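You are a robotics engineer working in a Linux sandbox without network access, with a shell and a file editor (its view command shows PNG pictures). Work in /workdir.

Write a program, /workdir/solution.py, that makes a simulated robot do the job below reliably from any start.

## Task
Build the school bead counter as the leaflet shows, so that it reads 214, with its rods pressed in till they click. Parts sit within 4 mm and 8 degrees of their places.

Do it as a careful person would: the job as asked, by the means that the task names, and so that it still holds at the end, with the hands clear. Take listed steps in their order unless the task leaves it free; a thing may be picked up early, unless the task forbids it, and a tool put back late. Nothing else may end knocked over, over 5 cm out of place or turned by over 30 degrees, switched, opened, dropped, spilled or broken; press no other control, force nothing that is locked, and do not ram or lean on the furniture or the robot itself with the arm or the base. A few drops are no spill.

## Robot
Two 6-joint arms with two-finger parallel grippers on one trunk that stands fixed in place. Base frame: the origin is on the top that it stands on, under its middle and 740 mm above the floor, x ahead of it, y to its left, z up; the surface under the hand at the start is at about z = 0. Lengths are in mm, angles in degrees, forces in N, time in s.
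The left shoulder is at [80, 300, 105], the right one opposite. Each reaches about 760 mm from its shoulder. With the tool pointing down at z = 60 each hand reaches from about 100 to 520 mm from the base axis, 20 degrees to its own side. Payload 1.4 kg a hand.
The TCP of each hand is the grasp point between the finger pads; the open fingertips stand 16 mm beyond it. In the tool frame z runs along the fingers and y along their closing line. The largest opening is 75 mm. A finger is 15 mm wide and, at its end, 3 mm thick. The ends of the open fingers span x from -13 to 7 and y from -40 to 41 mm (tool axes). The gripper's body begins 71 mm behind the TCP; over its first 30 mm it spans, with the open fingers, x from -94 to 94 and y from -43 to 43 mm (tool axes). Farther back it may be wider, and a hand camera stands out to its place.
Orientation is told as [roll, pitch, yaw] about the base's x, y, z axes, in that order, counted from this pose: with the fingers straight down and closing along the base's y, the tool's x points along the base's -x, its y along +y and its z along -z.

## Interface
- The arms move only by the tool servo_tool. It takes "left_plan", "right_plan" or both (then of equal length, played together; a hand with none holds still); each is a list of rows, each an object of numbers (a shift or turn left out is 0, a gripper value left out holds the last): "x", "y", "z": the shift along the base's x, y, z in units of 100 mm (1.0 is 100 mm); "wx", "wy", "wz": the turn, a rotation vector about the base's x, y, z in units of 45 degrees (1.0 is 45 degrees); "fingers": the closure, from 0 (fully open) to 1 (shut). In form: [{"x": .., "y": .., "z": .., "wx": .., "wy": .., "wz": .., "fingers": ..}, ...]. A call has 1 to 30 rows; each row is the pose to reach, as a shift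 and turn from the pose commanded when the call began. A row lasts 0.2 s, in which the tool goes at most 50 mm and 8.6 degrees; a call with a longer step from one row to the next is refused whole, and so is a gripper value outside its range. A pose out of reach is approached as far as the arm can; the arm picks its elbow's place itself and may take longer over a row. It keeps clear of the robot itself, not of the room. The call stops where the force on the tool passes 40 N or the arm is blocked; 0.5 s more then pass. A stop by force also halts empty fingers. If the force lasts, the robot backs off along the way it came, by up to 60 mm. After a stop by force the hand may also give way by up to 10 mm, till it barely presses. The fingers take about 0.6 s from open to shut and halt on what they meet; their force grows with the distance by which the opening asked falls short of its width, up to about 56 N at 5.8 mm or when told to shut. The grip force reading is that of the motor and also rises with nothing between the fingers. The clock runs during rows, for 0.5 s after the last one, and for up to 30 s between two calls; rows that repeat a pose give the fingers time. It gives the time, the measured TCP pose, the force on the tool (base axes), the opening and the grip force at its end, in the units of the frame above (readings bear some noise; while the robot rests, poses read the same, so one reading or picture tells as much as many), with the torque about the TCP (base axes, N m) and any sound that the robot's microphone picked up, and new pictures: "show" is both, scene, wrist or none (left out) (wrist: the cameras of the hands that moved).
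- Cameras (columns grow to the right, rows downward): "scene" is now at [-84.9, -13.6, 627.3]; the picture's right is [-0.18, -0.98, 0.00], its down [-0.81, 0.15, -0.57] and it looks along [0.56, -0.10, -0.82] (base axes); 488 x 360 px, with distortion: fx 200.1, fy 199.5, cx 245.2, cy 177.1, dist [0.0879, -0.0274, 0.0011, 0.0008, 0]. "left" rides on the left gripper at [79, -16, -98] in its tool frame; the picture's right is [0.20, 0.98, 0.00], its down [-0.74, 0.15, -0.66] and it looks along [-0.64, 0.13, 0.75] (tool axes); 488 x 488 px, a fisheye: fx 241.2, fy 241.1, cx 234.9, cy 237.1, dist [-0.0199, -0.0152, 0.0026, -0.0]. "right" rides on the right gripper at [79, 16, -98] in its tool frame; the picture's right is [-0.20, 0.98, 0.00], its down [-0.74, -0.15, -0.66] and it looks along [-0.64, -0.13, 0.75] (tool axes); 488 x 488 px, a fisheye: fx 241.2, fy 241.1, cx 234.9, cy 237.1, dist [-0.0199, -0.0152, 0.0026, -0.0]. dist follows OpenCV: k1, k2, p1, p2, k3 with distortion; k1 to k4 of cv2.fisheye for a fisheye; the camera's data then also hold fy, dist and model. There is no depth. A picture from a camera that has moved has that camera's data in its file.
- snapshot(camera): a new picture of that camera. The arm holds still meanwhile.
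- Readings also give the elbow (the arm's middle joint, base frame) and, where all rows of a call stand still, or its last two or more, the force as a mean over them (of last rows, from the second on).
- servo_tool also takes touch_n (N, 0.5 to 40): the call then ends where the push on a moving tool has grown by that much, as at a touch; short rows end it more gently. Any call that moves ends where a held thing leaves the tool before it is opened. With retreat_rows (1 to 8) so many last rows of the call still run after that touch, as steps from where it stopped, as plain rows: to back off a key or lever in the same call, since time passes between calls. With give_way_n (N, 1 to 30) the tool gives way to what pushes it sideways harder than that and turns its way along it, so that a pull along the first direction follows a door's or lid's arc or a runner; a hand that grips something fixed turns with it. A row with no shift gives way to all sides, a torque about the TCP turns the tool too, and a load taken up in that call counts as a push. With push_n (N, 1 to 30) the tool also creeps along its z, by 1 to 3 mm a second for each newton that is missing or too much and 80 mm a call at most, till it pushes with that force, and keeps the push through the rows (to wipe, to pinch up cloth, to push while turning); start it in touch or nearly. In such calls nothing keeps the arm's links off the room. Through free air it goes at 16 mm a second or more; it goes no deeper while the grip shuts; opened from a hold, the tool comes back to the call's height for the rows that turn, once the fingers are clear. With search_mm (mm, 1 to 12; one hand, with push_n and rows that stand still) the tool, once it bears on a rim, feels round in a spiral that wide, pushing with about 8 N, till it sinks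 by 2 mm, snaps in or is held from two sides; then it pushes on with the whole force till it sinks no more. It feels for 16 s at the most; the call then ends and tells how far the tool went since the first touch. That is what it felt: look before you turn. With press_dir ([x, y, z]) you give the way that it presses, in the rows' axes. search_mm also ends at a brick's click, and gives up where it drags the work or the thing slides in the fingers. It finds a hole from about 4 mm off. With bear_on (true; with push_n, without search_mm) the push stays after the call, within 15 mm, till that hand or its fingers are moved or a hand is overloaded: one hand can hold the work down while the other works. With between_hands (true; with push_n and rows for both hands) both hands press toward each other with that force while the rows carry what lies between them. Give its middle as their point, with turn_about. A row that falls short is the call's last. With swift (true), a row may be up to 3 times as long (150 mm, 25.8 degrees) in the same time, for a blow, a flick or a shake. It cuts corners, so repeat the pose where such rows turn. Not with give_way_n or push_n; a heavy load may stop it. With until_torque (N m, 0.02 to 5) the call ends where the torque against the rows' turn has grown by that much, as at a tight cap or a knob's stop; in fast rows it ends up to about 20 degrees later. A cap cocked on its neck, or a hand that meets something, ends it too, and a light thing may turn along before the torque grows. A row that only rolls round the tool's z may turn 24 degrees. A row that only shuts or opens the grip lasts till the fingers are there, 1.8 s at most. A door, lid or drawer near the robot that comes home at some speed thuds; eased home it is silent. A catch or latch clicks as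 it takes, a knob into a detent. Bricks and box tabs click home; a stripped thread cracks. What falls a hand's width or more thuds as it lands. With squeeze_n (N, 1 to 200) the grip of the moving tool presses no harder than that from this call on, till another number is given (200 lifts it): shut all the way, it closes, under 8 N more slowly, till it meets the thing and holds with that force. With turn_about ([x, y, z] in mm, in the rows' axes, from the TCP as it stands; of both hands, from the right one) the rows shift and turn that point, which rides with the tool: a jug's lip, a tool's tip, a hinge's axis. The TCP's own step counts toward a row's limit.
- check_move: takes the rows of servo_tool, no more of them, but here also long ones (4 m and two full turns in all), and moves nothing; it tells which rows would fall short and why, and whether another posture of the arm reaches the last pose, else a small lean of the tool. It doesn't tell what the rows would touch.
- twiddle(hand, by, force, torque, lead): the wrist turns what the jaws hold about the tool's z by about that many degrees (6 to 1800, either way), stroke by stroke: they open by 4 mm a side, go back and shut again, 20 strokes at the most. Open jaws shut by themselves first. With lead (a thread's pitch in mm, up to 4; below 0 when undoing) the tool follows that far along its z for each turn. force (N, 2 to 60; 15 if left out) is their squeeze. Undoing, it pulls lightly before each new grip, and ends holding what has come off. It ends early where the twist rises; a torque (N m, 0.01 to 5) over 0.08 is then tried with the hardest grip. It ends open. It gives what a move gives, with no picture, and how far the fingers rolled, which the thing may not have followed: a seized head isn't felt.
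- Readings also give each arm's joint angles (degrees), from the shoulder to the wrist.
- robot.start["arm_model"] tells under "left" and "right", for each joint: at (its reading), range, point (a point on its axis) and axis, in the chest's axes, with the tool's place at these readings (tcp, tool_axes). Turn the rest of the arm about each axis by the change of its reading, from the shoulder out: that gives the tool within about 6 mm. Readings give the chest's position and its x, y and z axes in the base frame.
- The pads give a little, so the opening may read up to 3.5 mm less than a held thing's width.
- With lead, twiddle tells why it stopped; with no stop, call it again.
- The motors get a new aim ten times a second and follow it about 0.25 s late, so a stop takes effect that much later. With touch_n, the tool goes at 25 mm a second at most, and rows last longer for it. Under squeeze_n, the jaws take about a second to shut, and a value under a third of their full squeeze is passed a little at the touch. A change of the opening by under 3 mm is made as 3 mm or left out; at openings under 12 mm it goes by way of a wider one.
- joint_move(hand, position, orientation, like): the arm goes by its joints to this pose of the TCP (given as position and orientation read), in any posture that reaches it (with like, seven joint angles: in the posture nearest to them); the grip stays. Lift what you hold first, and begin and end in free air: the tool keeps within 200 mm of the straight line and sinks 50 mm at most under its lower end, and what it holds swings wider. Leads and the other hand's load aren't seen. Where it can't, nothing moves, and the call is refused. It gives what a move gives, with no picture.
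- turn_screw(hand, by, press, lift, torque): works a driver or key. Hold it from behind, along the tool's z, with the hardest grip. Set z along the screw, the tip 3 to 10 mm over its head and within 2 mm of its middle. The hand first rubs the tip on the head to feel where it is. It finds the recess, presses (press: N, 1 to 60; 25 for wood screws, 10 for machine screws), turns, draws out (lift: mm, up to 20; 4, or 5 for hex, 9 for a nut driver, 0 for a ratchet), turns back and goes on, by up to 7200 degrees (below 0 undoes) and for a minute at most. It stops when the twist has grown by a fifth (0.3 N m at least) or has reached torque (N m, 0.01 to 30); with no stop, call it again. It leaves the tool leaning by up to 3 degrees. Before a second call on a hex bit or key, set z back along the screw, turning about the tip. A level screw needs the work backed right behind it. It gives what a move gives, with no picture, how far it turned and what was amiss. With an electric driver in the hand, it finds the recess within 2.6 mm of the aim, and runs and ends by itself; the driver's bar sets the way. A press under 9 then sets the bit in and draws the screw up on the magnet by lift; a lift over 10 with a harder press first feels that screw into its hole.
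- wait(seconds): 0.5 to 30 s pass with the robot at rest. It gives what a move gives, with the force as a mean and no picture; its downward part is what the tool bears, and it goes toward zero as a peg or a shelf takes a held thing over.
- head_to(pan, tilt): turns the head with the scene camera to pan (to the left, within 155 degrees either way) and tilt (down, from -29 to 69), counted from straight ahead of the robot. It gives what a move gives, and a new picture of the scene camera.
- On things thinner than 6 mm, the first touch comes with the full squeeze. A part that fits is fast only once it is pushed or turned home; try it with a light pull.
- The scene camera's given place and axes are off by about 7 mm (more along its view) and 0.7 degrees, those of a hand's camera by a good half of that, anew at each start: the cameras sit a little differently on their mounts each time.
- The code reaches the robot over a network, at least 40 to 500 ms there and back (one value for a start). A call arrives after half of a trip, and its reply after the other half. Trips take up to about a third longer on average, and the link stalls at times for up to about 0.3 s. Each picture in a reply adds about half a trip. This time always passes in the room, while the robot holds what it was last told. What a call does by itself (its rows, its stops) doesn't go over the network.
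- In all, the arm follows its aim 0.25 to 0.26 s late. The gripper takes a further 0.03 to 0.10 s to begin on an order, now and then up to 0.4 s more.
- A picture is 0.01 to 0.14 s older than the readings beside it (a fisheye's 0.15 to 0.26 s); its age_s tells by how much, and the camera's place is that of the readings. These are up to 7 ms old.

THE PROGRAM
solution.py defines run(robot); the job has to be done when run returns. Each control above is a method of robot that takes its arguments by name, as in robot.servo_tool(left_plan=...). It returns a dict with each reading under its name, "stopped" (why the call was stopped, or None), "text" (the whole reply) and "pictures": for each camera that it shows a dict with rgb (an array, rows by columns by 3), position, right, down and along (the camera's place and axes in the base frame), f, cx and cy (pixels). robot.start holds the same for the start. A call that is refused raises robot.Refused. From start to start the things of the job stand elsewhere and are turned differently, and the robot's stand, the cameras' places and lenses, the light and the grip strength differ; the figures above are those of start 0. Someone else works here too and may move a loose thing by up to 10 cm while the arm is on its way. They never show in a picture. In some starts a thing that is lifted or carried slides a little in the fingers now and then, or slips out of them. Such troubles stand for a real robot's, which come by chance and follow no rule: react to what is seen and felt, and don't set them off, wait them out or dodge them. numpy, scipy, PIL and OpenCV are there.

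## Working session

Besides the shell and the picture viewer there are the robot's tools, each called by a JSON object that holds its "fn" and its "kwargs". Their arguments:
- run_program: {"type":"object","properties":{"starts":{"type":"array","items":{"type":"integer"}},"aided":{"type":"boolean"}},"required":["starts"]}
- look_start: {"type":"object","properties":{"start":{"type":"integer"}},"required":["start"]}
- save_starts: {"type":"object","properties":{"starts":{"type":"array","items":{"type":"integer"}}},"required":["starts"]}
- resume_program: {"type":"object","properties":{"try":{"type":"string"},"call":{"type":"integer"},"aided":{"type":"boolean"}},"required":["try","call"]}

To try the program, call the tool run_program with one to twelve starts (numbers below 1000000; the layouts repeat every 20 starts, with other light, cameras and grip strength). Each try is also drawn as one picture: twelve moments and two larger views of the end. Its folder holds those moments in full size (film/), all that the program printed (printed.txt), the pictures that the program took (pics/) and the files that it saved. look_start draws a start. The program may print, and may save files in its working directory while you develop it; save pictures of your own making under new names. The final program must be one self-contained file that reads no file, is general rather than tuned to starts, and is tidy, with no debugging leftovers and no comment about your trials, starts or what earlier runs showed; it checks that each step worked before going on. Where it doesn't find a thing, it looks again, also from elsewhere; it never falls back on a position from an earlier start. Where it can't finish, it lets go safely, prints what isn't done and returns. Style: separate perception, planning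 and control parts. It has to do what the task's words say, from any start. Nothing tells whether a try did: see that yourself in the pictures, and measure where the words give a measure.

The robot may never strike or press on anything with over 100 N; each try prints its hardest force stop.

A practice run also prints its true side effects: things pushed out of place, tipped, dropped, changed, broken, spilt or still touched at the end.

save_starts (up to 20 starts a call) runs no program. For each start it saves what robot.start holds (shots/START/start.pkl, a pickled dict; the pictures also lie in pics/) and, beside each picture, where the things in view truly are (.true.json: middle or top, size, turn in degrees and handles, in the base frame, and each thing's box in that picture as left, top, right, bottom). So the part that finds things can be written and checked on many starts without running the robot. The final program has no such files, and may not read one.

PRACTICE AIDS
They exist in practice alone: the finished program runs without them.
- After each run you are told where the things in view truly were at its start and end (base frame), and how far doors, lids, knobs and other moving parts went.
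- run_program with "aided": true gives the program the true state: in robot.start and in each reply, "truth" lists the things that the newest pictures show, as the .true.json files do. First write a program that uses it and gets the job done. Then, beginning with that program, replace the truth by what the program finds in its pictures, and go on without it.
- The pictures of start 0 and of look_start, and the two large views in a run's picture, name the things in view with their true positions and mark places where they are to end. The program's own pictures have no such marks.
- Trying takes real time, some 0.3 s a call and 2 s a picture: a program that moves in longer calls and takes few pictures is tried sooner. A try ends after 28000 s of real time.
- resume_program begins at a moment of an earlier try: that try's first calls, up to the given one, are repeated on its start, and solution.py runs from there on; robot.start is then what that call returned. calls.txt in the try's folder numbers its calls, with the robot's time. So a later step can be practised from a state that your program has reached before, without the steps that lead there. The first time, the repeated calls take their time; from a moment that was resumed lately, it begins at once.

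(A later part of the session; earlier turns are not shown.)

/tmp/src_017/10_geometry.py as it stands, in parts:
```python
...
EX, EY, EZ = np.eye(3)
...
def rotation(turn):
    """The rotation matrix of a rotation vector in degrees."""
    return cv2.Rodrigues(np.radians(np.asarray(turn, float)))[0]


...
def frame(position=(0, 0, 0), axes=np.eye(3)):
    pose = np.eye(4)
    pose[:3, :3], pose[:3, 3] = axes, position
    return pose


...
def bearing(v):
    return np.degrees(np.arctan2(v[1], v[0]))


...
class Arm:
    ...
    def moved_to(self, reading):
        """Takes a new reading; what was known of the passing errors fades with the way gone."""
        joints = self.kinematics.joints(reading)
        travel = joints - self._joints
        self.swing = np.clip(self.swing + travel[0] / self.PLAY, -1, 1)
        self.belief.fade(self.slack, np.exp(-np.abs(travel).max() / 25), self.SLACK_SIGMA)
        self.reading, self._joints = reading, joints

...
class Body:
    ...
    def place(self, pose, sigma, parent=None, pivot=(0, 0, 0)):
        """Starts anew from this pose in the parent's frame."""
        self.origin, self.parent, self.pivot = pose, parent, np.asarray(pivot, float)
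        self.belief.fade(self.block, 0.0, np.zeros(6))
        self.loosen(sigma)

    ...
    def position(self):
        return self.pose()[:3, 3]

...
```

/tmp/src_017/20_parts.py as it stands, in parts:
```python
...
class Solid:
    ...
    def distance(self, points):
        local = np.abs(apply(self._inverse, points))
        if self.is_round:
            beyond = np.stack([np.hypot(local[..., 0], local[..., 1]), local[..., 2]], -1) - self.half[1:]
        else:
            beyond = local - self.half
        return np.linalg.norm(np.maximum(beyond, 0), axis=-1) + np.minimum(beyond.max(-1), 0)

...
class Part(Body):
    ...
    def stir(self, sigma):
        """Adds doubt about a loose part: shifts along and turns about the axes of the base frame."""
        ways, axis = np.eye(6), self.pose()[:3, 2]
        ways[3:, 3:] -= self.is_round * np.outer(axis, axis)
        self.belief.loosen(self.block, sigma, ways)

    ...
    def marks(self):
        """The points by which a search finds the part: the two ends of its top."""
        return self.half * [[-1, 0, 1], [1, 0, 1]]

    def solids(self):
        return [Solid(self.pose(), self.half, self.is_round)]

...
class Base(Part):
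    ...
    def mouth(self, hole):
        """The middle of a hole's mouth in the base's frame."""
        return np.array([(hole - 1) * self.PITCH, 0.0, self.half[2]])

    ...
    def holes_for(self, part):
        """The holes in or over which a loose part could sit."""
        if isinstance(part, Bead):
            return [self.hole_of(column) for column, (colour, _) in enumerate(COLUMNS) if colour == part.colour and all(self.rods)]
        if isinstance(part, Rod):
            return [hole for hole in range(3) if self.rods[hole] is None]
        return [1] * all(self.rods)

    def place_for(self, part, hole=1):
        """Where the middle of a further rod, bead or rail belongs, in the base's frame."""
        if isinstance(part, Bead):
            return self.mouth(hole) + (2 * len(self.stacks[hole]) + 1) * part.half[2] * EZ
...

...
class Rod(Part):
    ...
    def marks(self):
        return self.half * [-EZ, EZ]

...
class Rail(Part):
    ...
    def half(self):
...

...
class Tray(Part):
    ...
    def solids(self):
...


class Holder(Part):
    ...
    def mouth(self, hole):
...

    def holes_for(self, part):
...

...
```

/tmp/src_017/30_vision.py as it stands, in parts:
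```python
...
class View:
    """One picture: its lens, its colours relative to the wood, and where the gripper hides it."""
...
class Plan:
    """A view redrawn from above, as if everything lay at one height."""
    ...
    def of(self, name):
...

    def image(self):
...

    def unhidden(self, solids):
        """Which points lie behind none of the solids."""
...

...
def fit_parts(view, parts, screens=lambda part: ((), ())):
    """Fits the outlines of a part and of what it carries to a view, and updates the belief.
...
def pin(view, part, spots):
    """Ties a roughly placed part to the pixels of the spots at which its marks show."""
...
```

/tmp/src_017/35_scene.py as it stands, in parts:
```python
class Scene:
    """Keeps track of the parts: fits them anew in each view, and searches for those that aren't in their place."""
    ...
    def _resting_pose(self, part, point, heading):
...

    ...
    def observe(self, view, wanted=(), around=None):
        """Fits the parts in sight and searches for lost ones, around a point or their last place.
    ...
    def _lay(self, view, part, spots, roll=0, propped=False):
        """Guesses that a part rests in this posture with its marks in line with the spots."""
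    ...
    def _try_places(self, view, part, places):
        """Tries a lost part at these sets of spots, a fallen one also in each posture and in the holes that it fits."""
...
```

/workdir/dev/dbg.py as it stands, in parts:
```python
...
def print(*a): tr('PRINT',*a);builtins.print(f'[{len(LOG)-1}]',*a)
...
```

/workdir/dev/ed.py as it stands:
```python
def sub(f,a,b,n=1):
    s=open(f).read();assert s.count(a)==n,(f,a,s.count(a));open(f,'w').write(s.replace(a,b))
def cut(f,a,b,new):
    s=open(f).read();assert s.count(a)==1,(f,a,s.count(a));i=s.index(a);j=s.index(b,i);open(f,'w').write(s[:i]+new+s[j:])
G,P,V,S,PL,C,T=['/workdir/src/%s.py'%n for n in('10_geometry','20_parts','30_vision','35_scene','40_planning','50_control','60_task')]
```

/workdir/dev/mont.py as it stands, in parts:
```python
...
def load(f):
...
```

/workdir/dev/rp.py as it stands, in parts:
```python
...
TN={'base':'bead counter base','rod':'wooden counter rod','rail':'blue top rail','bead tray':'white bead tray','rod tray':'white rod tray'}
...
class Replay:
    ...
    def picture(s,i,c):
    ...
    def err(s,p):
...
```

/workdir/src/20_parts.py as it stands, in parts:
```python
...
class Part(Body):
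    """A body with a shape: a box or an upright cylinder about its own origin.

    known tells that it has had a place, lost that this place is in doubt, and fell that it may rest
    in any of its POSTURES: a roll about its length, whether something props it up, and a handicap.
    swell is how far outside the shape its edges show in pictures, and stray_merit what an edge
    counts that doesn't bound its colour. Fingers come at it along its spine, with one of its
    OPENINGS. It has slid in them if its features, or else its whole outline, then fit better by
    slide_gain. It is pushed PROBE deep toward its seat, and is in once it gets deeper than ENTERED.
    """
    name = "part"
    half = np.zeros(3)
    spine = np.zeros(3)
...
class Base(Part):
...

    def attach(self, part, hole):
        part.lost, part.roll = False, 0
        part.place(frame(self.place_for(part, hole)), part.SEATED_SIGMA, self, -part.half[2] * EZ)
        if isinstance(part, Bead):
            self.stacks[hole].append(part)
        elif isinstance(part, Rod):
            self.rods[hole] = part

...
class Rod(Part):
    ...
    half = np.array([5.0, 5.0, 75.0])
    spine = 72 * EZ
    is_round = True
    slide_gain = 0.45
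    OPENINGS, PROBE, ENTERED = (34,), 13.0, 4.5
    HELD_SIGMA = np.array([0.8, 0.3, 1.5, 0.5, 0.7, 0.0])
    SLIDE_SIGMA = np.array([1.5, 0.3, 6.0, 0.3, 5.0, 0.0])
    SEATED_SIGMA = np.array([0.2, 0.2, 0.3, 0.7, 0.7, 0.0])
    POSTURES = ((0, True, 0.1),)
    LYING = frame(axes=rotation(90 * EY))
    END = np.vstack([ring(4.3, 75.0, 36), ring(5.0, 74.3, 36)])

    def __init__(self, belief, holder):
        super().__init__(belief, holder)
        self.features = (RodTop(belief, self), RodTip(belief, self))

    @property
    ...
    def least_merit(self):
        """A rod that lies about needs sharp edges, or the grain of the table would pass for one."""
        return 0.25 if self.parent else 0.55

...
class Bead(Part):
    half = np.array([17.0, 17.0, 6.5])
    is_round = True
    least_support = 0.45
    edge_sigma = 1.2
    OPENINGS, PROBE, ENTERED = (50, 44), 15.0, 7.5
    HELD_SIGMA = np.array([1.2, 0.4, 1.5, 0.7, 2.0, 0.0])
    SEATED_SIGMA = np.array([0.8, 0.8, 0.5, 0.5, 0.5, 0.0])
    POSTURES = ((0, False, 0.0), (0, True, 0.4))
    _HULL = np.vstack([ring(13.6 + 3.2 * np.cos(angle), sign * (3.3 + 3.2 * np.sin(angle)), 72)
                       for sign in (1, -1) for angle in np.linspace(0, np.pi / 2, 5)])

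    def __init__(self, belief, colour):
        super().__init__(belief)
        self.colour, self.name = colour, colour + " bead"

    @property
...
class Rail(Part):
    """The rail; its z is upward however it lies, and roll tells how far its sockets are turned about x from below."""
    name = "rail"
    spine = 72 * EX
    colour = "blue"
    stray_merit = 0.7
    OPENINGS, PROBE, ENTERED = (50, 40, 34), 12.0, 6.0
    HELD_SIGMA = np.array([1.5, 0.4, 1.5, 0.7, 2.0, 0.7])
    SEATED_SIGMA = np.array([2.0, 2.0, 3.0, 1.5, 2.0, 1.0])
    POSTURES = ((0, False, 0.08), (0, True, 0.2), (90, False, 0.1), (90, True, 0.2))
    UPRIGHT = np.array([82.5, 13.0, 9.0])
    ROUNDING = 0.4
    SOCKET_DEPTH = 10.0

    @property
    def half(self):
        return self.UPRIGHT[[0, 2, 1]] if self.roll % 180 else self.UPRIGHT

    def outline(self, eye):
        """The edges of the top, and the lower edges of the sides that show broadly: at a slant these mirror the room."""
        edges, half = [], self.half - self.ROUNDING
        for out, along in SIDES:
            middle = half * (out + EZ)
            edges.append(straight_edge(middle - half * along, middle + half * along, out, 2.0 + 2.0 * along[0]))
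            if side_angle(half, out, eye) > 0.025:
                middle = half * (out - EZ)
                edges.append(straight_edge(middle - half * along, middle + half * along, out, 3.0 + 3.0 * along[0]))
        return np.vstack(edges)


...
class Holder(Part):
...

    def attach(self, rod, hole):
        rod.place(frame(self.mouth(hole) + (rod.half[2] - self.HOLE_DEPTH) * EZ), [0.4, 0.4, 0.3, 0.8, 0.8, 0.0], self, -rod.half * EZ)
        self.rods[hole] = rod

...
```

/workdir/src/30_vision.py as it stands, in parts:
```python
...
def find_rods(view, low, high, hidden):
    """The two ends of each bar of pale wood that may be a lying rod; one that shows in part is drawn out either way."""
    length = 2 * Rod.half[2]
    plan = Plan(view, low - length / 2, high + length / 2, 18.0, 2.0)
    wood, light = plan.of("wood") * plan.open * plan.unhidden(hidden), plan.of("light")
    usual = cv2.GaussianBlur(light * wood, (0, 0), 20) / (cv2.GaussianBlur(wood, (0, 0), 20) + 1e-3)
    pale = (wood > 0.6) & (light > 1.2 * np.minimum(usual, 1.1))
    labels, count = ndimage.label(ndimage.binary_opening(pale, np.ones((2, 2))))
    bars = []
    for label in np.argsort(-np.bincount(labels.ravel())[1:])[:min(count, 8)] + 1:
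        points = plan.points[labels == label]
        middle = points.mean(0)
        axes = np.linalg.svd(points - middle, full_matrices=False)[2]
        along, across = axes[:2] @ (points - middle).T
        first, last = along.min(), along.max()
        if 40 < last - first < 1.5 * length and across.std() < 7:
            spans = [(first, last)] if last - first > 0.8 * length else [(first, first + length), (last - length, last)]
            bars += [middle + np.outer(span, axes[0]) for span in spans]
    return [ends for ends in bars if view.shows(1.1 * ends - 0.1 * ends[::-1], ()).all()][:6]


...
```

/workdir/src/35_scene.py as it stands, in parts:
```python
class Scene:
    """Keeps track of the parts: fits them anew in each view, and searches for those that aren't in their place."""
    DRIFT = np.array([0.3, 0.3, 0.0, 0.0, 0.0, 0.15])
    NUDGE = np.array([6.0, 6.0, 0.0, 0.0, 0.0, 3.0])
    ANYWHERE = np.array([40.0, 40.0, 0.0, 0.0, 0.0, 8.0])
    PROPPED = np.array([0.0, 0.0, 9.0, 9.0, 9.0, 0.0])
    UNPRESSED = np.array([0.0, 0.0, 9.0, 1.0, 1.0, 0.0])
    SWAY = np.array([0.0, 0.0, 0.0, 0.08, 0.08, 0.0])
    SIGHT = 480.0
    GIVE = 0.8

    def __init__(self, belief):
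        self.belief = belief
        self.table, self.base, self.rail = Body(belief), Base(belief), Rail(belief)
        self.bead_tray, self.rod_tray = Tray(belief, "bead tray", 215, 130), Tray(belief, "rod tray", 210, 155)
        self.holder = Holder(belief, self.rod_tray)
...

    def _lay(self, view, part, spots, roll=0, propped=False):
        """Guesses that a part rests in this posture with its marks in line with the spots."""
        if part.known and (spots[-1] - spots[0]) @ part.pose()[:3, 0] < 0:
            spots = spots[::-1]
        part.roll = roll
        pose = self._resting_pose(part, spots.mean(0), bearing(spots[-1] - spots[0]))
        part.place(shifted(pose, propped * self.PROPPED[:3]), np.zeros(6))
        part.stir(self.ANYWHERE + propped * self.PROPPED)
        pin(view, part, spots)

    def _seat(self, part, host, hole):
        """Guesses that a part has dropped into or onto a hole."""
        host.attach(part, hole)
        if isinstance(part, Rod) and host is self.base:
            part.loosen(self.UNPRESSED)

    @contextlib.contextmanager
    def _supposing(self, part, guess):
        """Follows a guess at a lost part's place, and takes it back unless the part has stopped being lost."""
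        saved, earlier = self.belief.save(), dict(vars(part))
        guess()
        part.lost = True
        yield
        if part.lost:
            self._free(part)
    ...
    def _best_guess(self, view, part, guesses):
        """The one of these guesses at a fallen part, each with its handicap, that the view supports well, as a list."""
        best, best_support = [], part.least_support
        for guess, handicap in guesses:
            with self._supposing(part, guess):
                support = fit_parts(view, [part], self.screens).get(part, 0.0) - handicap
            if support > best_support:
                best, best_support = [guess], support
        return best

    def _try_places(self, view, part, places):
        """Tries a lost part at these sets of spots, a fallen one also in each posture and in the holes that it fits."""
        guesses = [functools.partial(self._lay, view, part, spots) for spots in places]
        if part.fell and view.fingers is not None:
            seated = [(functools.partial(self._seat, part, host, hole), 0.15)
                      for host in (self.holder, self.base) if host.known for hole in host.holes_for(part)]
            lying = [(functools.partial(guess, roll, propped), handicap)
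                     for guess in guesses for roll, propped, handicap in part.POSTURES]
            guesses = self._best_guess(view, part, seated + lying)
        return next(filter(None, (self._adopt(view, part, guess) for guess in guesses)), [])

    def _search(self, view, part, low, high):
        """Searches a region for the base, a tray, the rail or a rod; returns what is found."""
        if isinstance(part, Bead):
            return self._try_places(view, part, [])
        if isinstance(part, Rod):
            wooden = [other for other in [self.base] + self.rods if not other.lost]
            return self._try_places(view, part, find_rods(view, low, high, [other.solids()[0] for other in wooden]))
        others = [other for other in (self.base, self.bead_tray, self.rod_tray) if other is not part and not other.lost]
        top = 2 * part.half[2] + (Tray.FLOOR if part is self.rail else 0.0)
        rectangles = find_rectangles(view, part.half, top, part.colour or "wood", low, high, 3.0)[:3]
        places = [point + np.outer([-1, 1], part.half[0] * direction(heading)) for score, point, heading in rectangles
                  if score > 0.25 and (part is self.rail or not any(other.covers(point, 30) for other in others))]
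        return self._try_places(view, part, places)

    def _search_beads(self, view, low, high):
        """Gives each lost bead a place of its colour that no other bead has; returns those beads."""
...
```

View /workdir/view/a.png

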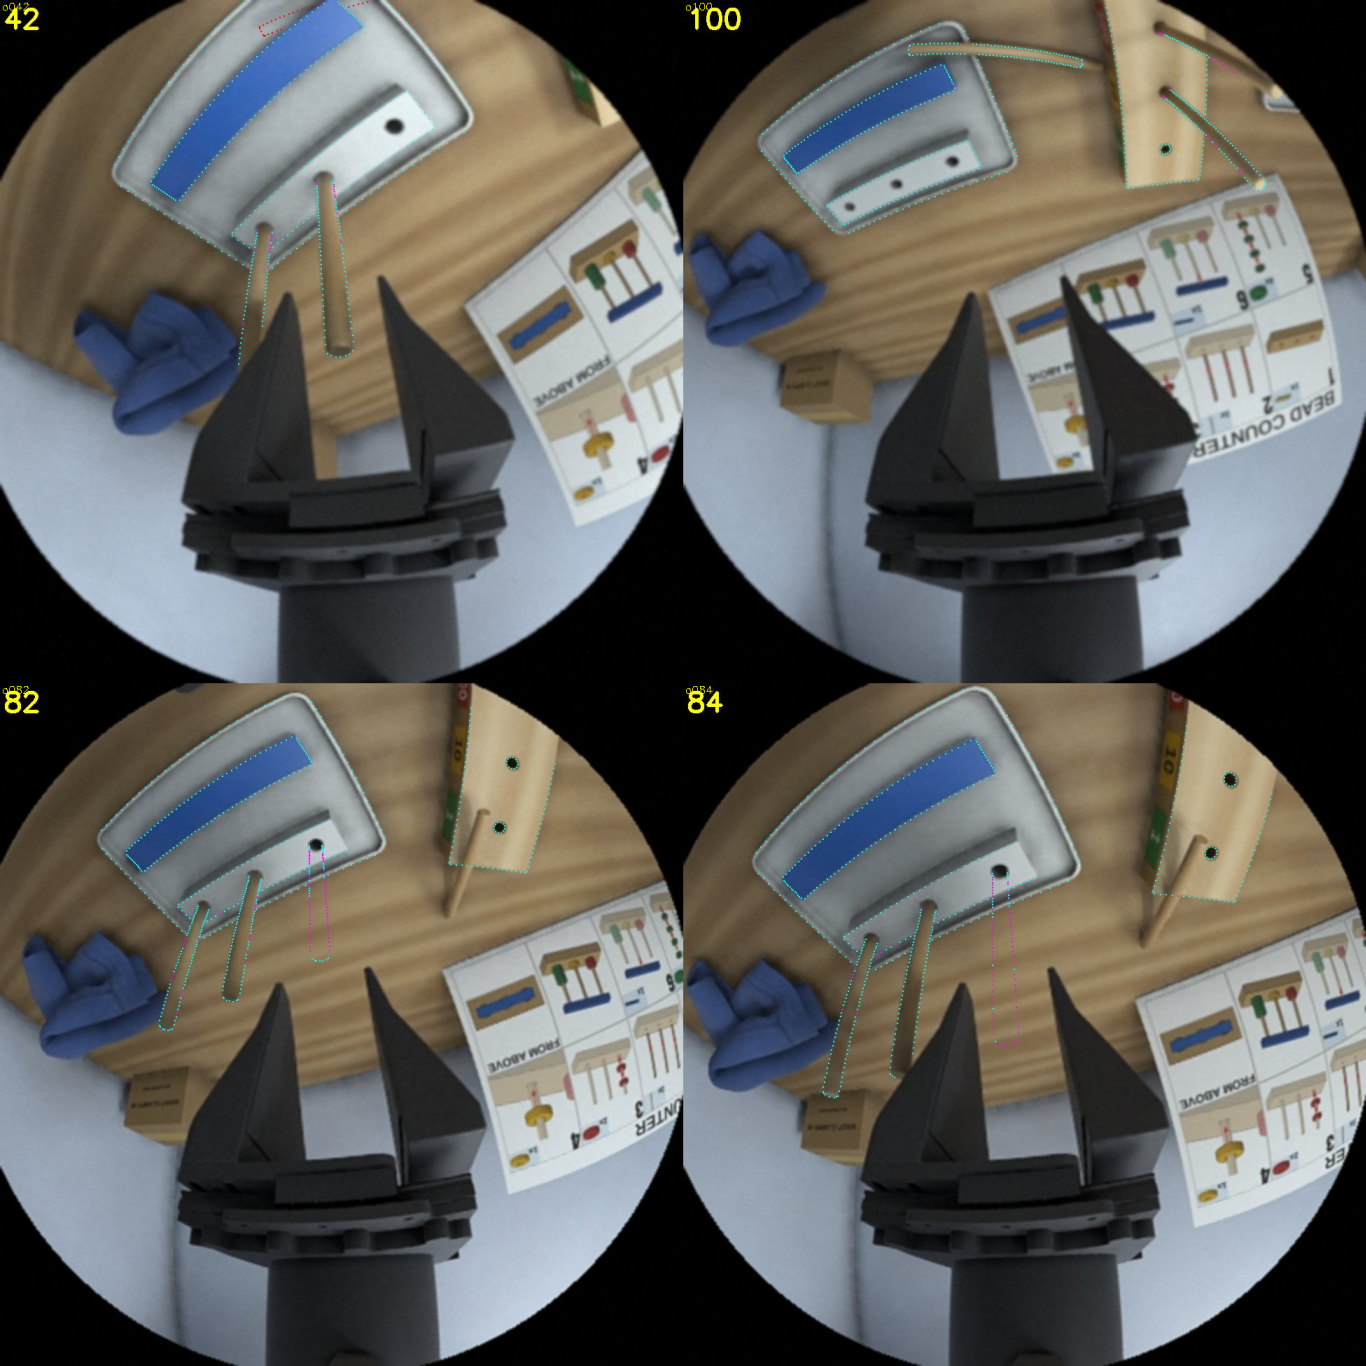

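```bash
cd /workdir; sed -n 120,172p src/10_geometry.py; sed -n 296,335p src/10_geometry.py
```

```text
# ======================================================================================
# Models: what is believed about arms, cameras and parts
# ======================================================================================

class Belief:
    """One Gaussian over all errors of arms and cameras and all poses of parts."""

    def __init__(self):
        self.mean = np.zeros(0)
        self.cov = np.zeros((0, 0))

    def add(self, sigma):
        block = np.arange(len(sigma)) + len(self.mean)
        self.mean = np.pad(self.mean, (0, len(sigma)))
        self.cov = np.pad(self.cov, (0, len(sigma)))
        self.loosen(block, sigma)
        return block

    def fade(self, block, keep, sigma):
        """Keeps only a share of what is known about a block and makes up the rest with sigma."""
        self.mean[block] *= keep
        self.cov[block, :] *= keep
        self.cov[:, block] *= keep
        self.loosen(block, np.sqrt(1 - keep ** 2) * np.asarray(sigma))

    def loosen(self, block, sigma, ways=None):
        """Adds doubt of sigma along each entry of a block, or else along each column of ways."""
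        modes = (np.eye(len(block)) if ways is None else ways) * sigma
        self.cov[np.ix_(block, block)] += modes @ modes.T

    def freeze(self, block):
        """Takes the present values of a block as exact."""
        self.correct(self.save(), np.eye(len(self.mean))[block], np.zeros(len(block)), np.full(len(block), 1e6))

    def save(self):
        return self.mean.copy(), self.cov.copy()

    def restore(self, saved):
        self.mean, self.cov = saved[0].copy(), saved[1].copy()

    def correct(self, prior, jacobian, miss, weight):
        """One iteration of a Kalman update of the saved prior; miss is measured less predicted."""
        mean, cov = prior
        used = np.flatnonzero(np.abs(jacobian).sum(0))
        jacobian = jacobian[:, used]
        information = jacobian.T @ (jacobian * weight[:, None])
        pull = jacobian.T @ (weight * (miss + jacobian @ (self.mean - mean)[used]))
        gain = cov[:, used] @ np.linalg.inv(np.eye(len(used)) + information @ cov[np.ix_(used, used)])
        self.mean = mean + gain @ pull
        cov = cov - gain @ information @ cov[used, :]
        self.cov = (cov + cov.T) / 2



class Body:
    """A rigid thing whose pose, in its parent's frame or else the base frame, is part of the belief."""

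    def __init__(self, belief, pose=np.eye(4), sigma=np.zeros(6), parent=None):
        self.belief = belief
        self.block = belief.add(np.zeros(6))
        self.origin, self.parent, self.pivot = pose, parent, np.zeros(3)
        self.loosen(sigma)

    def place(self, pose, sigma, parent=None, pivot=(0, 0, 0)):
        """Starts anew from this pose in the parent's frame."""
        self.origin, self.parent, self.pivot = pose, parent, np.asarray(pivot, float)
        self.belief.fade(self.block, 0.0, np.zeros(6))
        self.loosen(sigma)

    def loosen(self, sigma):
        """Adds doubt: three shifts along the body's axes, and three turns about them through its pivot."""
        axes = self.local_pose()[:3, :3].T
        turns = np.vstack([np.radians(np.cross(self.pivot @ axes, axes)).T, axes.T])
        self.belief.loosen(self.block, np.asarray(sigma, float), np.hstack([shift_twists(axes), turns]))

    def local_pose(self):
        change = self.belief.mean[self.block]
        return frame(self.origin[:3, 3] + change[:3], rotation(change[3:]) @ self.origin[:3, :3])

    def pose(self):
        return self.local_pose() if self.parent is None else self.parent.pose() @ self.local_pose()

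    def position(self):
        return self.pose()[:3, 3]

    def twists(self):
        if self.parent is None:
            axes, twists = np.eye(3), np.zeros((6, len(self.belief.mean)))
        else:
            axes, twists = self.parent.pose()[:3, :3].T, self.parent.twists()
        twists[:, self.block] = np.hstack([shift_twists(axes), turn_twists(axes, self.position())])
        return twists
```

```bash
cd /workdir; python3 - <<'E'
import sys;sys.path.insert(0,'dev')
from ed import *
sub(P,"""    in any of its POSTURES: a roll about its length, whether something props it up, and a handicap.""","""    in any of its POSTURES: a roll about its length, a slope along it, and a handicap.""")
sub(P,"POSTURES = ((0, True, 0.1),)","POSTURES = ((0, 0, 0.1), (0, 11, 0.12), (0, -11, 0.12))")
sub(P,"POSTURES = ((0, False, 0.0), (0, True, 0.4))","POSTURES = ((0, 0, 0.0), (0, 5, 0.4))")
sub(P,"POSTURES = ((0, False, 0.08), (0, True, 0.2), (90, False, 0.1), (90, True, 0.2))","POSTURES = tuple((roll, slope, 0.12 * bool(slope) + 0.02 * bool(roll)) for roll in (0, 90) for slope in (0, 7, -7))")
sub(P,'''        return self.UPRIGHT[[0, 2, 1]] if self.roll % 180 else self.UPRIGHT
''','''        return self.UPRIGHT[[0, 2, 1]] if self.roll % 180 else self.UPRIGHT

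    @property
    def least_support(self):
        """A rail that lies about needs more, or folds of blue cloth would pass for it."""
        return 0.5 if self.parent else 0.66
''')
sub(P,'''    def attach(self, part, hole):
        part.lost, part.roll = False, 0
        part.place(frame(self.place_for(part, hole)), part.SEATED_SIGMA, self, -part.half[2] * EZ)
''','''    def perches_for(self, part, hole):
        """The heights over its place at which a part that drops to a hole may stick, each with its doubt."""
        if isinstance(part, Rod):
            return [(9.0, [0, 0, 6, 1, 1, 0])]
        cocked = (self.mouth(hole)[2] - self.HOLE_DEPTH + 2 * Rod.half[2] - self.place_for(part, hole)[2], [2, 2, 3, 20, 20, 0])
        return [(0.0, 0.0)] + isinstance(part, Bead) * [cocked]

    def attach(self, part, hole, height=0.0, sigma=0.0):
        part.lost, part.roll = False, 0
        part.place(frame(self.place_for(part, hole) + height * EZ), part.SEATED_SIGMA + sigma, self, -part.half[2] * EZ)
''')
sub(P,'''    def attach(self, rod, hole):
''','''    def perches_for(self, part, hole):
        return [()]

    def attach(self, rod, hole):
''')
sub(S,"""    PROPPED = np.array([0.0, 0.0, 9.0, 9.0, 9.0, 0.0])
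    UNPRESSED = np.array([0.0, 0.0, 9.0, 1.0, 1.0, 0.0])
""","""    PROPPED = np.array([2.0, 2.0, 3.0, 6.0, 7.0, 0.0])
""")
cut(S,"    def _lay(self","    @contextlib.contextmanager",'''    def _lay(self, view, part, spots, roll=0, slope=0):
        """Guesses that a part rests in this posture with its marks in line with the spots."""
        if part.known and (spots[-1] - spots[0]) @ part.pose()[:3, 0] < 0:
            spots = spots[::-1]
        part.roll = roll
        pose, foot = self._resting_pose(part, spots.mean(0), bearing(spots[-1] - spots[0])), part.marks()[0 if slope > 0 else -1]
        part.place(pose @ frame(foot, rotation(-slope * EY)) @ frame(-foot), bool(slope) * self.PROPPED, pivot=foot)
        part.stir(self.ANYWHERE)
        pin(view, part, spots)

''')
sub(S,'''            seated = [(functools.partial(self._seat, part, host, hole), 0.15)
                      for host in (self.holder, self.base) if host.known for hole in host.holes_for(part)]
            lying = [(functools.partial(guess, roll, propped), handicap)
                     for guess in guesses for roll, propped, handicap in part.POSTURES]
''','''            seated = [(functools.partial(host.attach, part, hole, *perch), 0.2) for host in (self.holder, self.base)
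                      if host.known for hole in host.holes_for(part) for perch in host.perches_for(part, hole)]
            lying = [(functools.partial(guess, roll, slope), handicap) for guess in guesses for roll, slope, handicap in part.POSTURES]
''')
sub(S,'''        return self._try_places(view, part, places)

    def _search_beads''','''        bare = [spots for spots in places if all(cloth.distance(np.linspace(*spots, 9)).min() > 0 for cloth in self.heaps + self.hems)]
        return self._try_places(view, part, bare)

    def _search_beads''')
E
grep -n "UNPRESSED\|_seat(" src/*.py; cat dev/y3.py; grep -n "\[7[0-9] " runs/017_start40/trace.txt | cut -c1-200
```

```text
from rp import *
fs=[]
for a in sys.argv[1:]:
    run,cs=a.split(':');cs=list(map(int,cs.split(',')));rp=Replay(run);rp.want=1
    for name,i,args,r in rp:
        if name=='observe' and i in cs:
            f=f'/tmp/r{len(fs)}_{i}.jpg';fs.append(f);cv2.imwrite(f,overlay(rp.view,[rp.last],rp.sc.screens,2)[:600,100:876])
        if i>=max(cs) and name=='observe': break
os.system('cd /workdir; python3 dev/mont.py a 3 0.65 '+' '.join(fs))
56:[70 144s] look B96 rt94/H97/r90/r96 RL95 r65 r!38 r!37 r!27 | r [ 239.9 -239.4   35. ] e[-87.1  26.6   2. ] tilt 90 roll 0 lost True true ([327.0, -266.0, 33.0], 112, [-2.0, 67.0])
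57:[71 147s] lookout l [ 164. -142.  214.] L27 d-18 m12 at [ 149.9 -239.4   35. ]
58:[72 147s] look B95 RL99 r61 r!32 r!32 r!26 | r [ 239.9 -239.4   35. ] e[-87.1  26.6   2. ] tilt 90 roll 0 lost True true ([327.0, -266.0, 33.0], 112, [-2.0, 67.0])
59:[73 150s] lookout l [171. -84. 211.] L20 d-19 m7 at [ 170. -180.    0.]
60:[74 150s] look B95 bt99 r67 r!30 r!42 r!45 R94 G99 G99 | r [ 239.9 -239.4   35. ] e[-87.1  26.6   2. ] tilt 90 roll 0 lost True true ([327.0, -266.0, 33.0], 112, [-2.0, 67.0])
61:[75 153s] lookout l [ 304. -137.  220.] L34 d-0 m6 at [ 330. -180.    0.]
62:[76 153s] look B94 rt95/H99/r99/r93 RL91 r82 r!26 r!41 r!31 r71 r63 r82 | r [ 258.2 -367.8   80.7] e[-1.8 57.2 -0.3]
63:[79 162s] chosen Grip r [ 256. -367.  125.] L13 d6 m22 74.0 [10.0] rejected 0
64:[79 162s] PICK rod r [ 256. -367.  125.] L13 d6 m22 o 34
```

```bash
cd /workdir; python3 - <<'E'
import sys;sys.path.insert(0,'dev')
from ed import *
sub(P,'''        """A rod that lies about needs sharp edges, or the grain of the table would pass for one."""
        return 0.25 if self.parent else 0.55''','''        """A fallen rod needs sharp edges, or the grain of the table would pass for one."""
        return 0.55 if self.fell else 0.25''')
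E
cd dev; cat > y4.py <<'E'
from rp import *
ims=[]
for a in sys.argv[1:]:
    run,cs=a.split(':');cs=list(map(int,cs.split(',')));rp=Replay(run);rp.want=0
    for name,i,args,r in rp:
        if name=='observe' and i in cs:
            sc=rp.sc;v=rp.view;p=rp.last
            T=rp.L[rp.vi[1]][2]['truth'];T=T.get('things',T) if isinstance(T,dict) else T
            t=[t for t in T if t['name']==TN['rod'] and 30<t['tilt']<150]
            if not t: continue
            c=np.array(t[0]['centre'],float)
            plan=Plan(v,c-150,c+150,18.,2.)
            hid=[o.solids()[0] for o in [sc.base]+sc.rods if not o.lost and o is not p]
            pickle.dump((plan.image(),plan.of('wood'),plan.open,plan.unhidden(hid),plan.of('light')),open(f'/tmp/pl_{run}_{i}.pkl','wb'))
        if i>=max(cs) and name=='observe': break
E
(python3 y4.py 017_start40:34,36,38,42 017_start50:34,36,100 017_start45:44,46,48 & python3 y4.py 016_start0:98,100 016_start5:115,117 016_start7:123,125 016_start8:101; wait); ls /tmp/pl_*
```

```text
/tmp/pl_016_start0_100.pkl
/tmp/pl_016_start0_98.pkl
/tmp/pl_016_start5_115.pkl
/tmp/pl_016_start5_117.pkl
/tmp/pl_016_start7_123.pkl
/tmp/pl_016_start7_125.pkl
/tmp/pl_016_start8_101.pkl
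/tmp/pl_017_start40_34.pkl
/tmp/pl_017_start40_36.pkl
/tmp/pl_017_start40_38.pkl
/tmp/pl_017_start40_42.pkl
/tmp/pl_017_start45_44.pkl
/tmp/pl_017_start45_46.pkl
/tmp/pl_017_start45_48.pkl
/tmp/pl_017_start50_100.pkl
/tmp/pl_017_start50_34.pkl
/tmp/pl_017_start50_36.pkl
```

```bash
cd /workdir/dev; cat > y5.py <<'E'
from L import *
rows=[]
for f in sorted(glob.glob('/tmp/pl_*')):
    im,wood,op,un,light=pickle.load(open(f,'rb'))
    w=wood*op*un
    usual=cv2.GaussianBlur(light*w,(0,0),20)/(cv2.GaussianBlur(w,(0,0),20)+1e-3)
    pale=(w>.6)&(light>1.2*np.minimum(usual,1.1))
    lg=np.log(light+.05).astype(np.float32);k=cv2.getStructuringElement(cv2.MORPH_ELLIPSE,(9,9))
    top=cv2.morphologyEx(lg,cv2.MORPH_TOPHAT,k)
    ridge=(w>.6)&(top>.15)
    a=np.clip(im[...,::-1]*110*[.75,1,1.16],0,255).astype(np.uint8)
    b=np.dstack([pale*255,ridge*255,np.clip(top*600,0,255)*(w>.6)]).astype(np.uint8)
    rows.append(np.vstack([a,b]))
rows+= [rows[0]*0]*(-len(rows)%9)
cv2.imwrite('/workdir/view/a.png',np.vstack([np.hstack(rows[i:i+9]) for i in range(0,len(rows),9)]))
E
python3 y5.py
```

```text
(no output)
```

View /workdir/view/a.png

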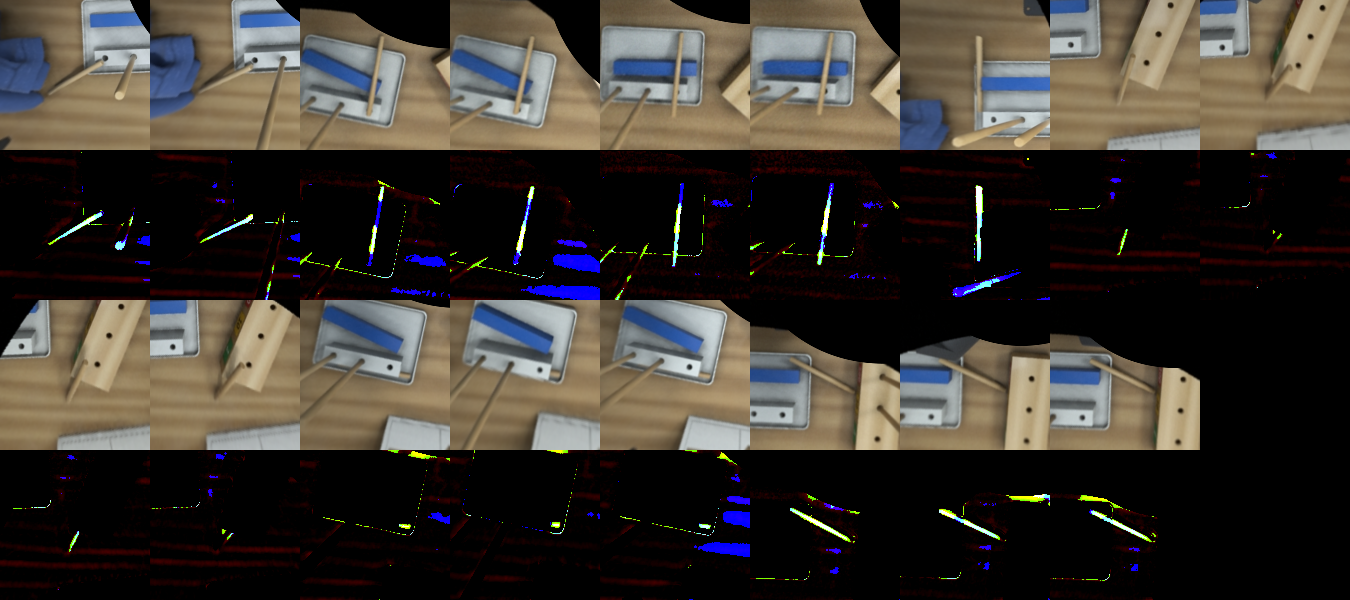

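```bash
cd /workdir; python3 - <<'E'
import sys;sys.path.insert(0,'dev')
from ed import *
sub(V,'''    pale = (wood > 0.6) & (light > 1.2 * np.minimum(usual, 1.1))
''','''    ridge = ndimage.white_tophat(np.log(light + 0.05), 8) > 0.17
    pale = (wood > 0.6) & (ridge | (light > 1.2 * np.minimum(usual, 1.1)))
''')
E
cd dev; (python3 y2.py 016_start0 016_start5 016_start7 016_start2 > /tmp/a.txt 2>&1 & python3 y2.py 016_start8 017_start50 015_start36 016_start1 > /tmp/b.txt 2>&1; wait); cat /tmp/a.txt /tmp/b.txt | cut -c1-220
```

```text
start0 98 r  None e [ -0.   19.4 -13. ] tilt 90 0 104 | r!15 r76 r70 r74 r92 r92 r93 r!3 r!4 r!3 r!14 r!15 r!16 r!51 r!52 r!52 r!15 r!14 r!15 r92
start0 100 r  None e [ -6.   17.4 -13. ] tilt 90 0 104 | r!29 r92
016_start0 ok 10
start5 115 r lost None e [ 72.9 -12.1 -17. ] tilt 90 0 99 | r!17 r!20 r!9 r!9 r!0 r!0 r!0 r!0 r!0 r!0
start5 117 r  None e [ 1.8 -1.9 -4.2] tilt 80 0 99 | r!13 r73 r80 r78 r!0 r!2 r!1 r80
016_start5 ok 10
start7 29 r lost None e [  0.5   1.6 -72. ] tilt 90 0 0 | r68 r!22 r!8 r!17 r!15 r!14 r!26 r!26 r!26
start7 123 r  None e [ 20.6  -4.  -38. ] tilt 77 0 102 | r!28 r!20 r!11 r77 r74 r79 r79
start7 125 r  None e [ 14.7 -14.1 -37.5] tilt 76 0 102 | r!24 r76
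016_start7 ok 9
016_start2 ok 12
start8 98 r lost None e [  0.6 -54.5 -72. ] tilt 90 0 0 | r!7 r!0 r!0 r!0 r!0 r!0 r!0 r!24 r!23 r!25 r!0 r!0 r!1 r!13 r!16 r!13 r!0 r!0 r!0
start8 101 r  None e [-6.1 -7.3 -7. ] tilt 90 0 85 | r!10 r95 r89 r88 r!0 r!5 r!3 r95
start8 115 r  None e [-0.3 -7.4 -7. ] tilt 90 0 85 | r!19 r79 r98 r87 r81 r!48 r!53 r63 r!33 r!28 r!31 r!38 r!45 r!38 r99 r94 r99 r99
start8 117 r  None e [-0.4 -6.7 -7. ] tilt 90 0 85 | r55
016_start8 ok 8
start50 34 r  None e [  8.5 -18.6 -22.5] tilt 80 0 83 | r!11 r!34 r!21 r!14 r86 r93 r94 r!24 r!14 r!17 r94
start50 36 r  None e [  3.6 -19.1 -21.6] tilt 81 0 83 | r!37 r81
start50 100 r  None e [  5.1  -4.  -21.5] tilt 99 0 83 | r!28 r!15 r!12 r!32 r90 r98 r93 r98
start50 102 r  None e [  5.9  -4.3 -19.9] tilt 100 0 83 | r92
017_start50 ok 0
start36 403 RL  None e [ 0.3 -5.1 -5. ] tilt 0 90 90 | RL72 RL81 RL78 RL94 RL96 RL94 RL!37 RL!37 RL!38 RL!36 RL!35 RL!35 RL!33 RL!35 RL!28 RL!35 RL!31 RL!36 RL94
start36 408 RL  None e [-0.1  0.4 -3.3] tilt 3 90 90 | RL!30 RL96
015_start36 ok 0
016_start1 ok 12
```

```bash
cd /workdir/dev; cat > y6.py <<'E'
# replays only the fallen-rod episodes, from a cached state
from rp import *
import copy,itertools
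def tf(rp,p):
    T=rp.L[rp.vi[1]][2].get('truth') or [];T=T.get('things',T) if isinstance(T,dict) else T
    return min([t for t in T if t['name']==TN['rod'] and 30<t['tilt']<150],key=lambda t:np.linalg.norm(t['centre']-p.position()),default=None)
EP={'016_start0':(98,100),'016_start5':(115,117),'016_start7':(123,125),'016_start8':(101,115,117),'017_start50':(34,36,100,102)}
VAR=[(0.6,.3,3),(2.,.3,3),(2.,1.,3),(4.,1.,3),(4.,1.,8),(2.,1.,8)]
for run in sys.argv[1:]:
    rp=Replay(run);rp.want=0;cs=EP[run];snaps=[]
    for name,i,args,r in rp:
        if name=='observe' and i in cs:
            T=tf(rp,rp.last);o=rp.err(rp.sc.rod_tray)
            snaps.append((i,T,o))
            if i==cs[0]: state=copy.deepcopy((rp.sc,rp.H,rp.last),{id(rp.w.robot):rp.w.robot});views=[]
            views.append((rp.picture(i,rp.vi[0]),rp.vi[0],rp.H[rp.vi[0]].arm.reading.copy(),rp.H[rp.vi[0]].arm.opening))
        if i>=max(cs) and name=='observe': break
    for es,sw,zs in VAR:
        sc,H,p=copy.deepcopy(state,{id(rp.w.robot):rp.w.robot});p.edge_sigma=es;p.SWELL_SIGMA=[sw];Scene.PROPPED=np.array([2,2,zs,6,7,0.])
        p.lost=p.fell=True;out=f'{run[4:]} {es} {sw} {zs}:'
        for (pic,side,reading,op),(i,t,o) in zip(views,snaps):
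            h=H[side];h.arm.moved_to(reading);h.arm.opening=op
            sc.observe(View(pic,h.camera,h.fingers),(p,),np.array(t['centre'],float))
            e=p.position()-t['centre']-np.r_[o[:2],0];P=p.pose();dz=abs(P[2,2])*150
            out+=f' [{i}] '+('lost' if p.lost else f'{e.round()} dz{dz:.0f}/{t["foot_top_z"][1]-t["foot_top_z"][0]-10:.0f}')
        print(out,flush=True)
E
(python3 y6.py 016_start0 016_start5 016_start7 > /tmp/a.txt 2>&1 & python3 y6.py 016_start8 017_start50 > /tmp/b.txt 2>&1; wait); cat /tmp/a.txt /tmp/b.txt | cut -c1-220
```

```text
start0 0.6 0.3 3: [98] [  0.  19. -13.] dz0/37 [100] [ -6.  17. -13.] dz0/37
start0 2.0 0.3 3: [98] [-44. 119.  59.] dz150/37 [100] [-44. 119.  59.] dz150/37
start0 2.0 1.0 3: [98] [  2.  18. -15.] dz5/37 [100] [ -3.  12. -13.] dz6/37
start0 4.0 1.0 3: [98] [-44. 119.  59.] dz150/37 [100] [-44. 119.  59.] dz150/37
start0 4.0 1.0 8: [98] [-44. 119.  59.] dz150/37 [100] [-44. 119.  59.] dz150/37
start0 2.0 1.0 8: [98] [  1.  18. -14.] dz4/37 [100] [ -6.  17. -13.] dz1/37
start5 0.6 0.3 3: [115] [ 125. -203.  -16.] dz10/26 [117] [ 2. -2. -4.] dz26/26
start5 2.0 0.3 3: [115] [ 128. -205.  -21.] dz0/26 [117] [  8.  -8. -17.] dz0/26
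start5 2.0 1.0 3: [115] [ 126. -203.  -18.] dz6/26 [117] [ 131. -198.  -18.] dz8/26
start5 4.0 1.0 3: [115] [  74. -145.  -17.] dz0/26 [117] [  8.  -8. -17.] dz0/26
start5 4.0 1.0 8: [115] [  74. -145.  -17.] dz0/26 [117] [  8.  -8. -17.] dz0/26
start5 2.0 1.0 8: [115] [ 126. -203.  -18.] dz6/26 [117] [ 130. -197.  -20.] dz5/26
start7 0.6 0.3 3: [123] [ 134. -204.  -25.] dz0/32 [125] [  34. -111.   51.] dz150/32
start7 2.0 0.3 3: [123] [ 110. -182.  -25.] dz0/32 [125] [ 114. -177.  -25.] dz1/32
start7 2.0 1.0 3: [123] [ 135. -205.  -25.] dz0/32 [125] [  34. -112.   51.] dz150/32
start7 4.0 1.0 3: [123] [ 110. -181.  -25.] dz0/32 [125] [  34. -112.   51.] dz150/32
start7 4.0 1.0 8: [123] [ 110. -181.  -25.] dz0/32 [125] [  34. -112.   51.] dz150/32
start7 2.0 1.0 8: [123] [ 135. -205.  -25.] dz0/32 [125] [  34. -112.   51.] dz150/32
start8 0.6 0.3 3: [101] [-6. -7. -7.] dz0/15 [115] [-7. -7. -7.] dz0/15 [117] [-10. -15.  -7.] dz1/15
start8 2.0 0.3 3: [101] [-5. -7. -7.] dz0/15 [115] [-5. -7. -7.] dz0/15 [117] [ -7. -15.  -7.] dz0/15
start8 2.0 1.0 3: [101] [-5. -7. -7.] dz0/15 [115] [-5. -7. -7.] dz0/15 [117] [ -8. -15.  -7.] dz0/15
start8 4.0 1.0 3: [101] [-5. -7. -7.] dz0/15 [115] [-5. -7. -7.] dz0/15 [117] [ -5. -14.  -7.] dz0/15
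start8 4.0 1.0 8: [101] [-5. -7. -7.] dz0/15 [115] [-5. -7. -7.] dz0/15 [117] [87. 92. 65.] dz150/15
start8 2.0 1.0 8: [101] [-5. -7. -7.] dz0/15 [115] [-5. -7. -7.] dz0/15 [117] [ -6. -14.  -6.] dz1/15
start50 0.6 0.3 3: [34] [ 13. -12. -24.] dz29/20 [36] [  8. -11. -21.] dz27/20 [100] [ 11. -11. -23.] dz24/20 [102] [  6. -10. -23.] dz24/20
start50 2.0 0.3 3: [34] [  6. -17. -18.] dz17/20 [36] [  3. -18. -19.] dz19/20 [100] [ -1. -15. -17.] dz5/20 [102] [ -1. -15. -16.] dz6/20
start50 2.0 1.0 3: [34] [  7. -17. -18.] dz18/20 [36] [  3. -18. -18.] dz19/20 [100] [ -1. -16. -18.] dz18/20 [102] [  0. -15. -19.] dz16/20
start50 4.0 1.0 3: [34] [  6. -17. -17.] dz16/20 [36] [  3. -17. -17.] dz16/20 [100] [ -1. -16. -17.] dz15/20 [102] [ -0. -15. -17.] dz16/20
start50 4.0 1.0 8: [34] [  6. -17. -17.] dz15/20 [36] [  5. -13. -17.] dz16/20 [100] [  1. -13. -17.] dz15/20 [102] [  1. -12. -16.] dz12/20
start50 2.0 1.0 8: [34] [  9. -12. -19.] dz18/20 [36] [  7.  -9. -19.] dz16/20 [100] [  2.  -8. -17.] dz20/20 [102] [  2.  -8. -16.] dz20/20
```

```bash
cd /workdir; python3 - <<'E'
import sys;sys.path.insert(0,'dev')
from ed import *
sub(P,"POSTURES = ((0, 0, 0.1), (0, 11, 0.12), (0, -11, 0.12))","POSTURES = ((0, 8, 0.1), (0, -8, 0.1))")
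sub(S,"""                support = fit_parts(view, [part], self.screens).get(part, 0.0) - handicap
""","""                support = fit_parts(view, [part], self.screens).get(part, 0.0) - handicap
                support -= 0.015 * max(0.0, np.abs(part.pose()[2, :3]) @ part.half - part.position()[2])
""")
sub(S,"PROPPED = np.array([2.0, 2.0, 3.0, 6.0, 7.0, 0.0])","PROPPED = np.array([4.0, 4.0, 4.0, 6.0, 7.0, 0.0])")
E
cd dev; (python3 y2.py 016_start0 016_start5 016_start7 > /tmp/a.txt 2>&1 & python3 y2.py 016_start8 017_start50 015_start36 > /tmp/b.txt 2>&1; wait); cat /tmp/a.txt /tmp/b.txt | cut -c1-220
```

```text
start0 98 r  None e [  1.   18.3 -14.3] tilt 89 0 104 | r!15 r78 r74 r93 r93 r!4 r!4 r!16 r!15 r!55 r!50 r!17 r!16 r93
start0 100 r  None e [ -6.2  17.3 -13.6] tilt 89 0 104 | r!33 r92
016_start0 ok 10
start5 115 r lost None e [ 72.9 -12.1 -17. ] tilt 90 0 99 | r!17 r!20 r!9 r!9 r!0 r!0 r!3 r!0
start5 117 r  None e [ 1.7 -2.1 -4.5] tilt 80 0 99 | r!13 r83 r75 r!0 r!1 r83
016_start5 ok 10
start7 29 r lost None e [  0.5   1.6 -72. ] tilt 90 0 0 | r68 r!22 r!8 r!13 r!14 r!22 r!26
start7 123 r  None e [ 3.9  0.2 -6.4] tilt 78 0 102 | r!28 r!20 r!11 r77 r75 r77
start7 125 r  None e [1.2 0.6 0. ] tilt 80 0 102 | r78
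016_start7 ok 9
start8 98 r lost None e [  0.6 -54.5 -72. ] tilt 90 0 0 | r!7 r!0 r!0 r!0 r!0 r!25 r!25 r!1 r!1 r!15 r!13 r!9 r!0
start8 101 r  None e [-2.9  5.1  8.8] tilt 83 0 85 | r!10 r87 r85 r!6 r!2 r87
016_start8 ok 10
start50 34 r lost None e [42.2 72.1 21. ] tilt 90 0 83 | r!11 r!34 r!21 r!14 r94 r95 r!15 r!24
start50 36 r  None e [  7.3  -6.1 -16.2] tilt 94 0 83 | r!7 r!36 r!26 r!4 r92 r91 r92
start50 100 r lost None e [  8.2  -5.7 -16.3] tilt 94 0 83 | r!27 r!13 r!12 r!31 r99 r98
start50 102 r lost None e [  8.1  -5.4 -16.2] tilt 94 0 83 | r!27 r!13 r!10 r!4 r!4 r!3 r!5
017_start50 ok 0
start36 403 RL  None e [ 0.3 -5.1 -5. ] tilt 0 90 90 | RL72 RL81 RL80 RL94 RL91 RL92 RL!37 RL!35 RL!35 RL!36 RL!32 RL!36 RL!33 RL!34 RL!34 RL!35 RL!35 RL!35 RL94
start36 408 RL  None e [-0.8 -0.9 -2. ] tilt 3 90 90 | RL!30 RL97
015_start36 ok 0
```

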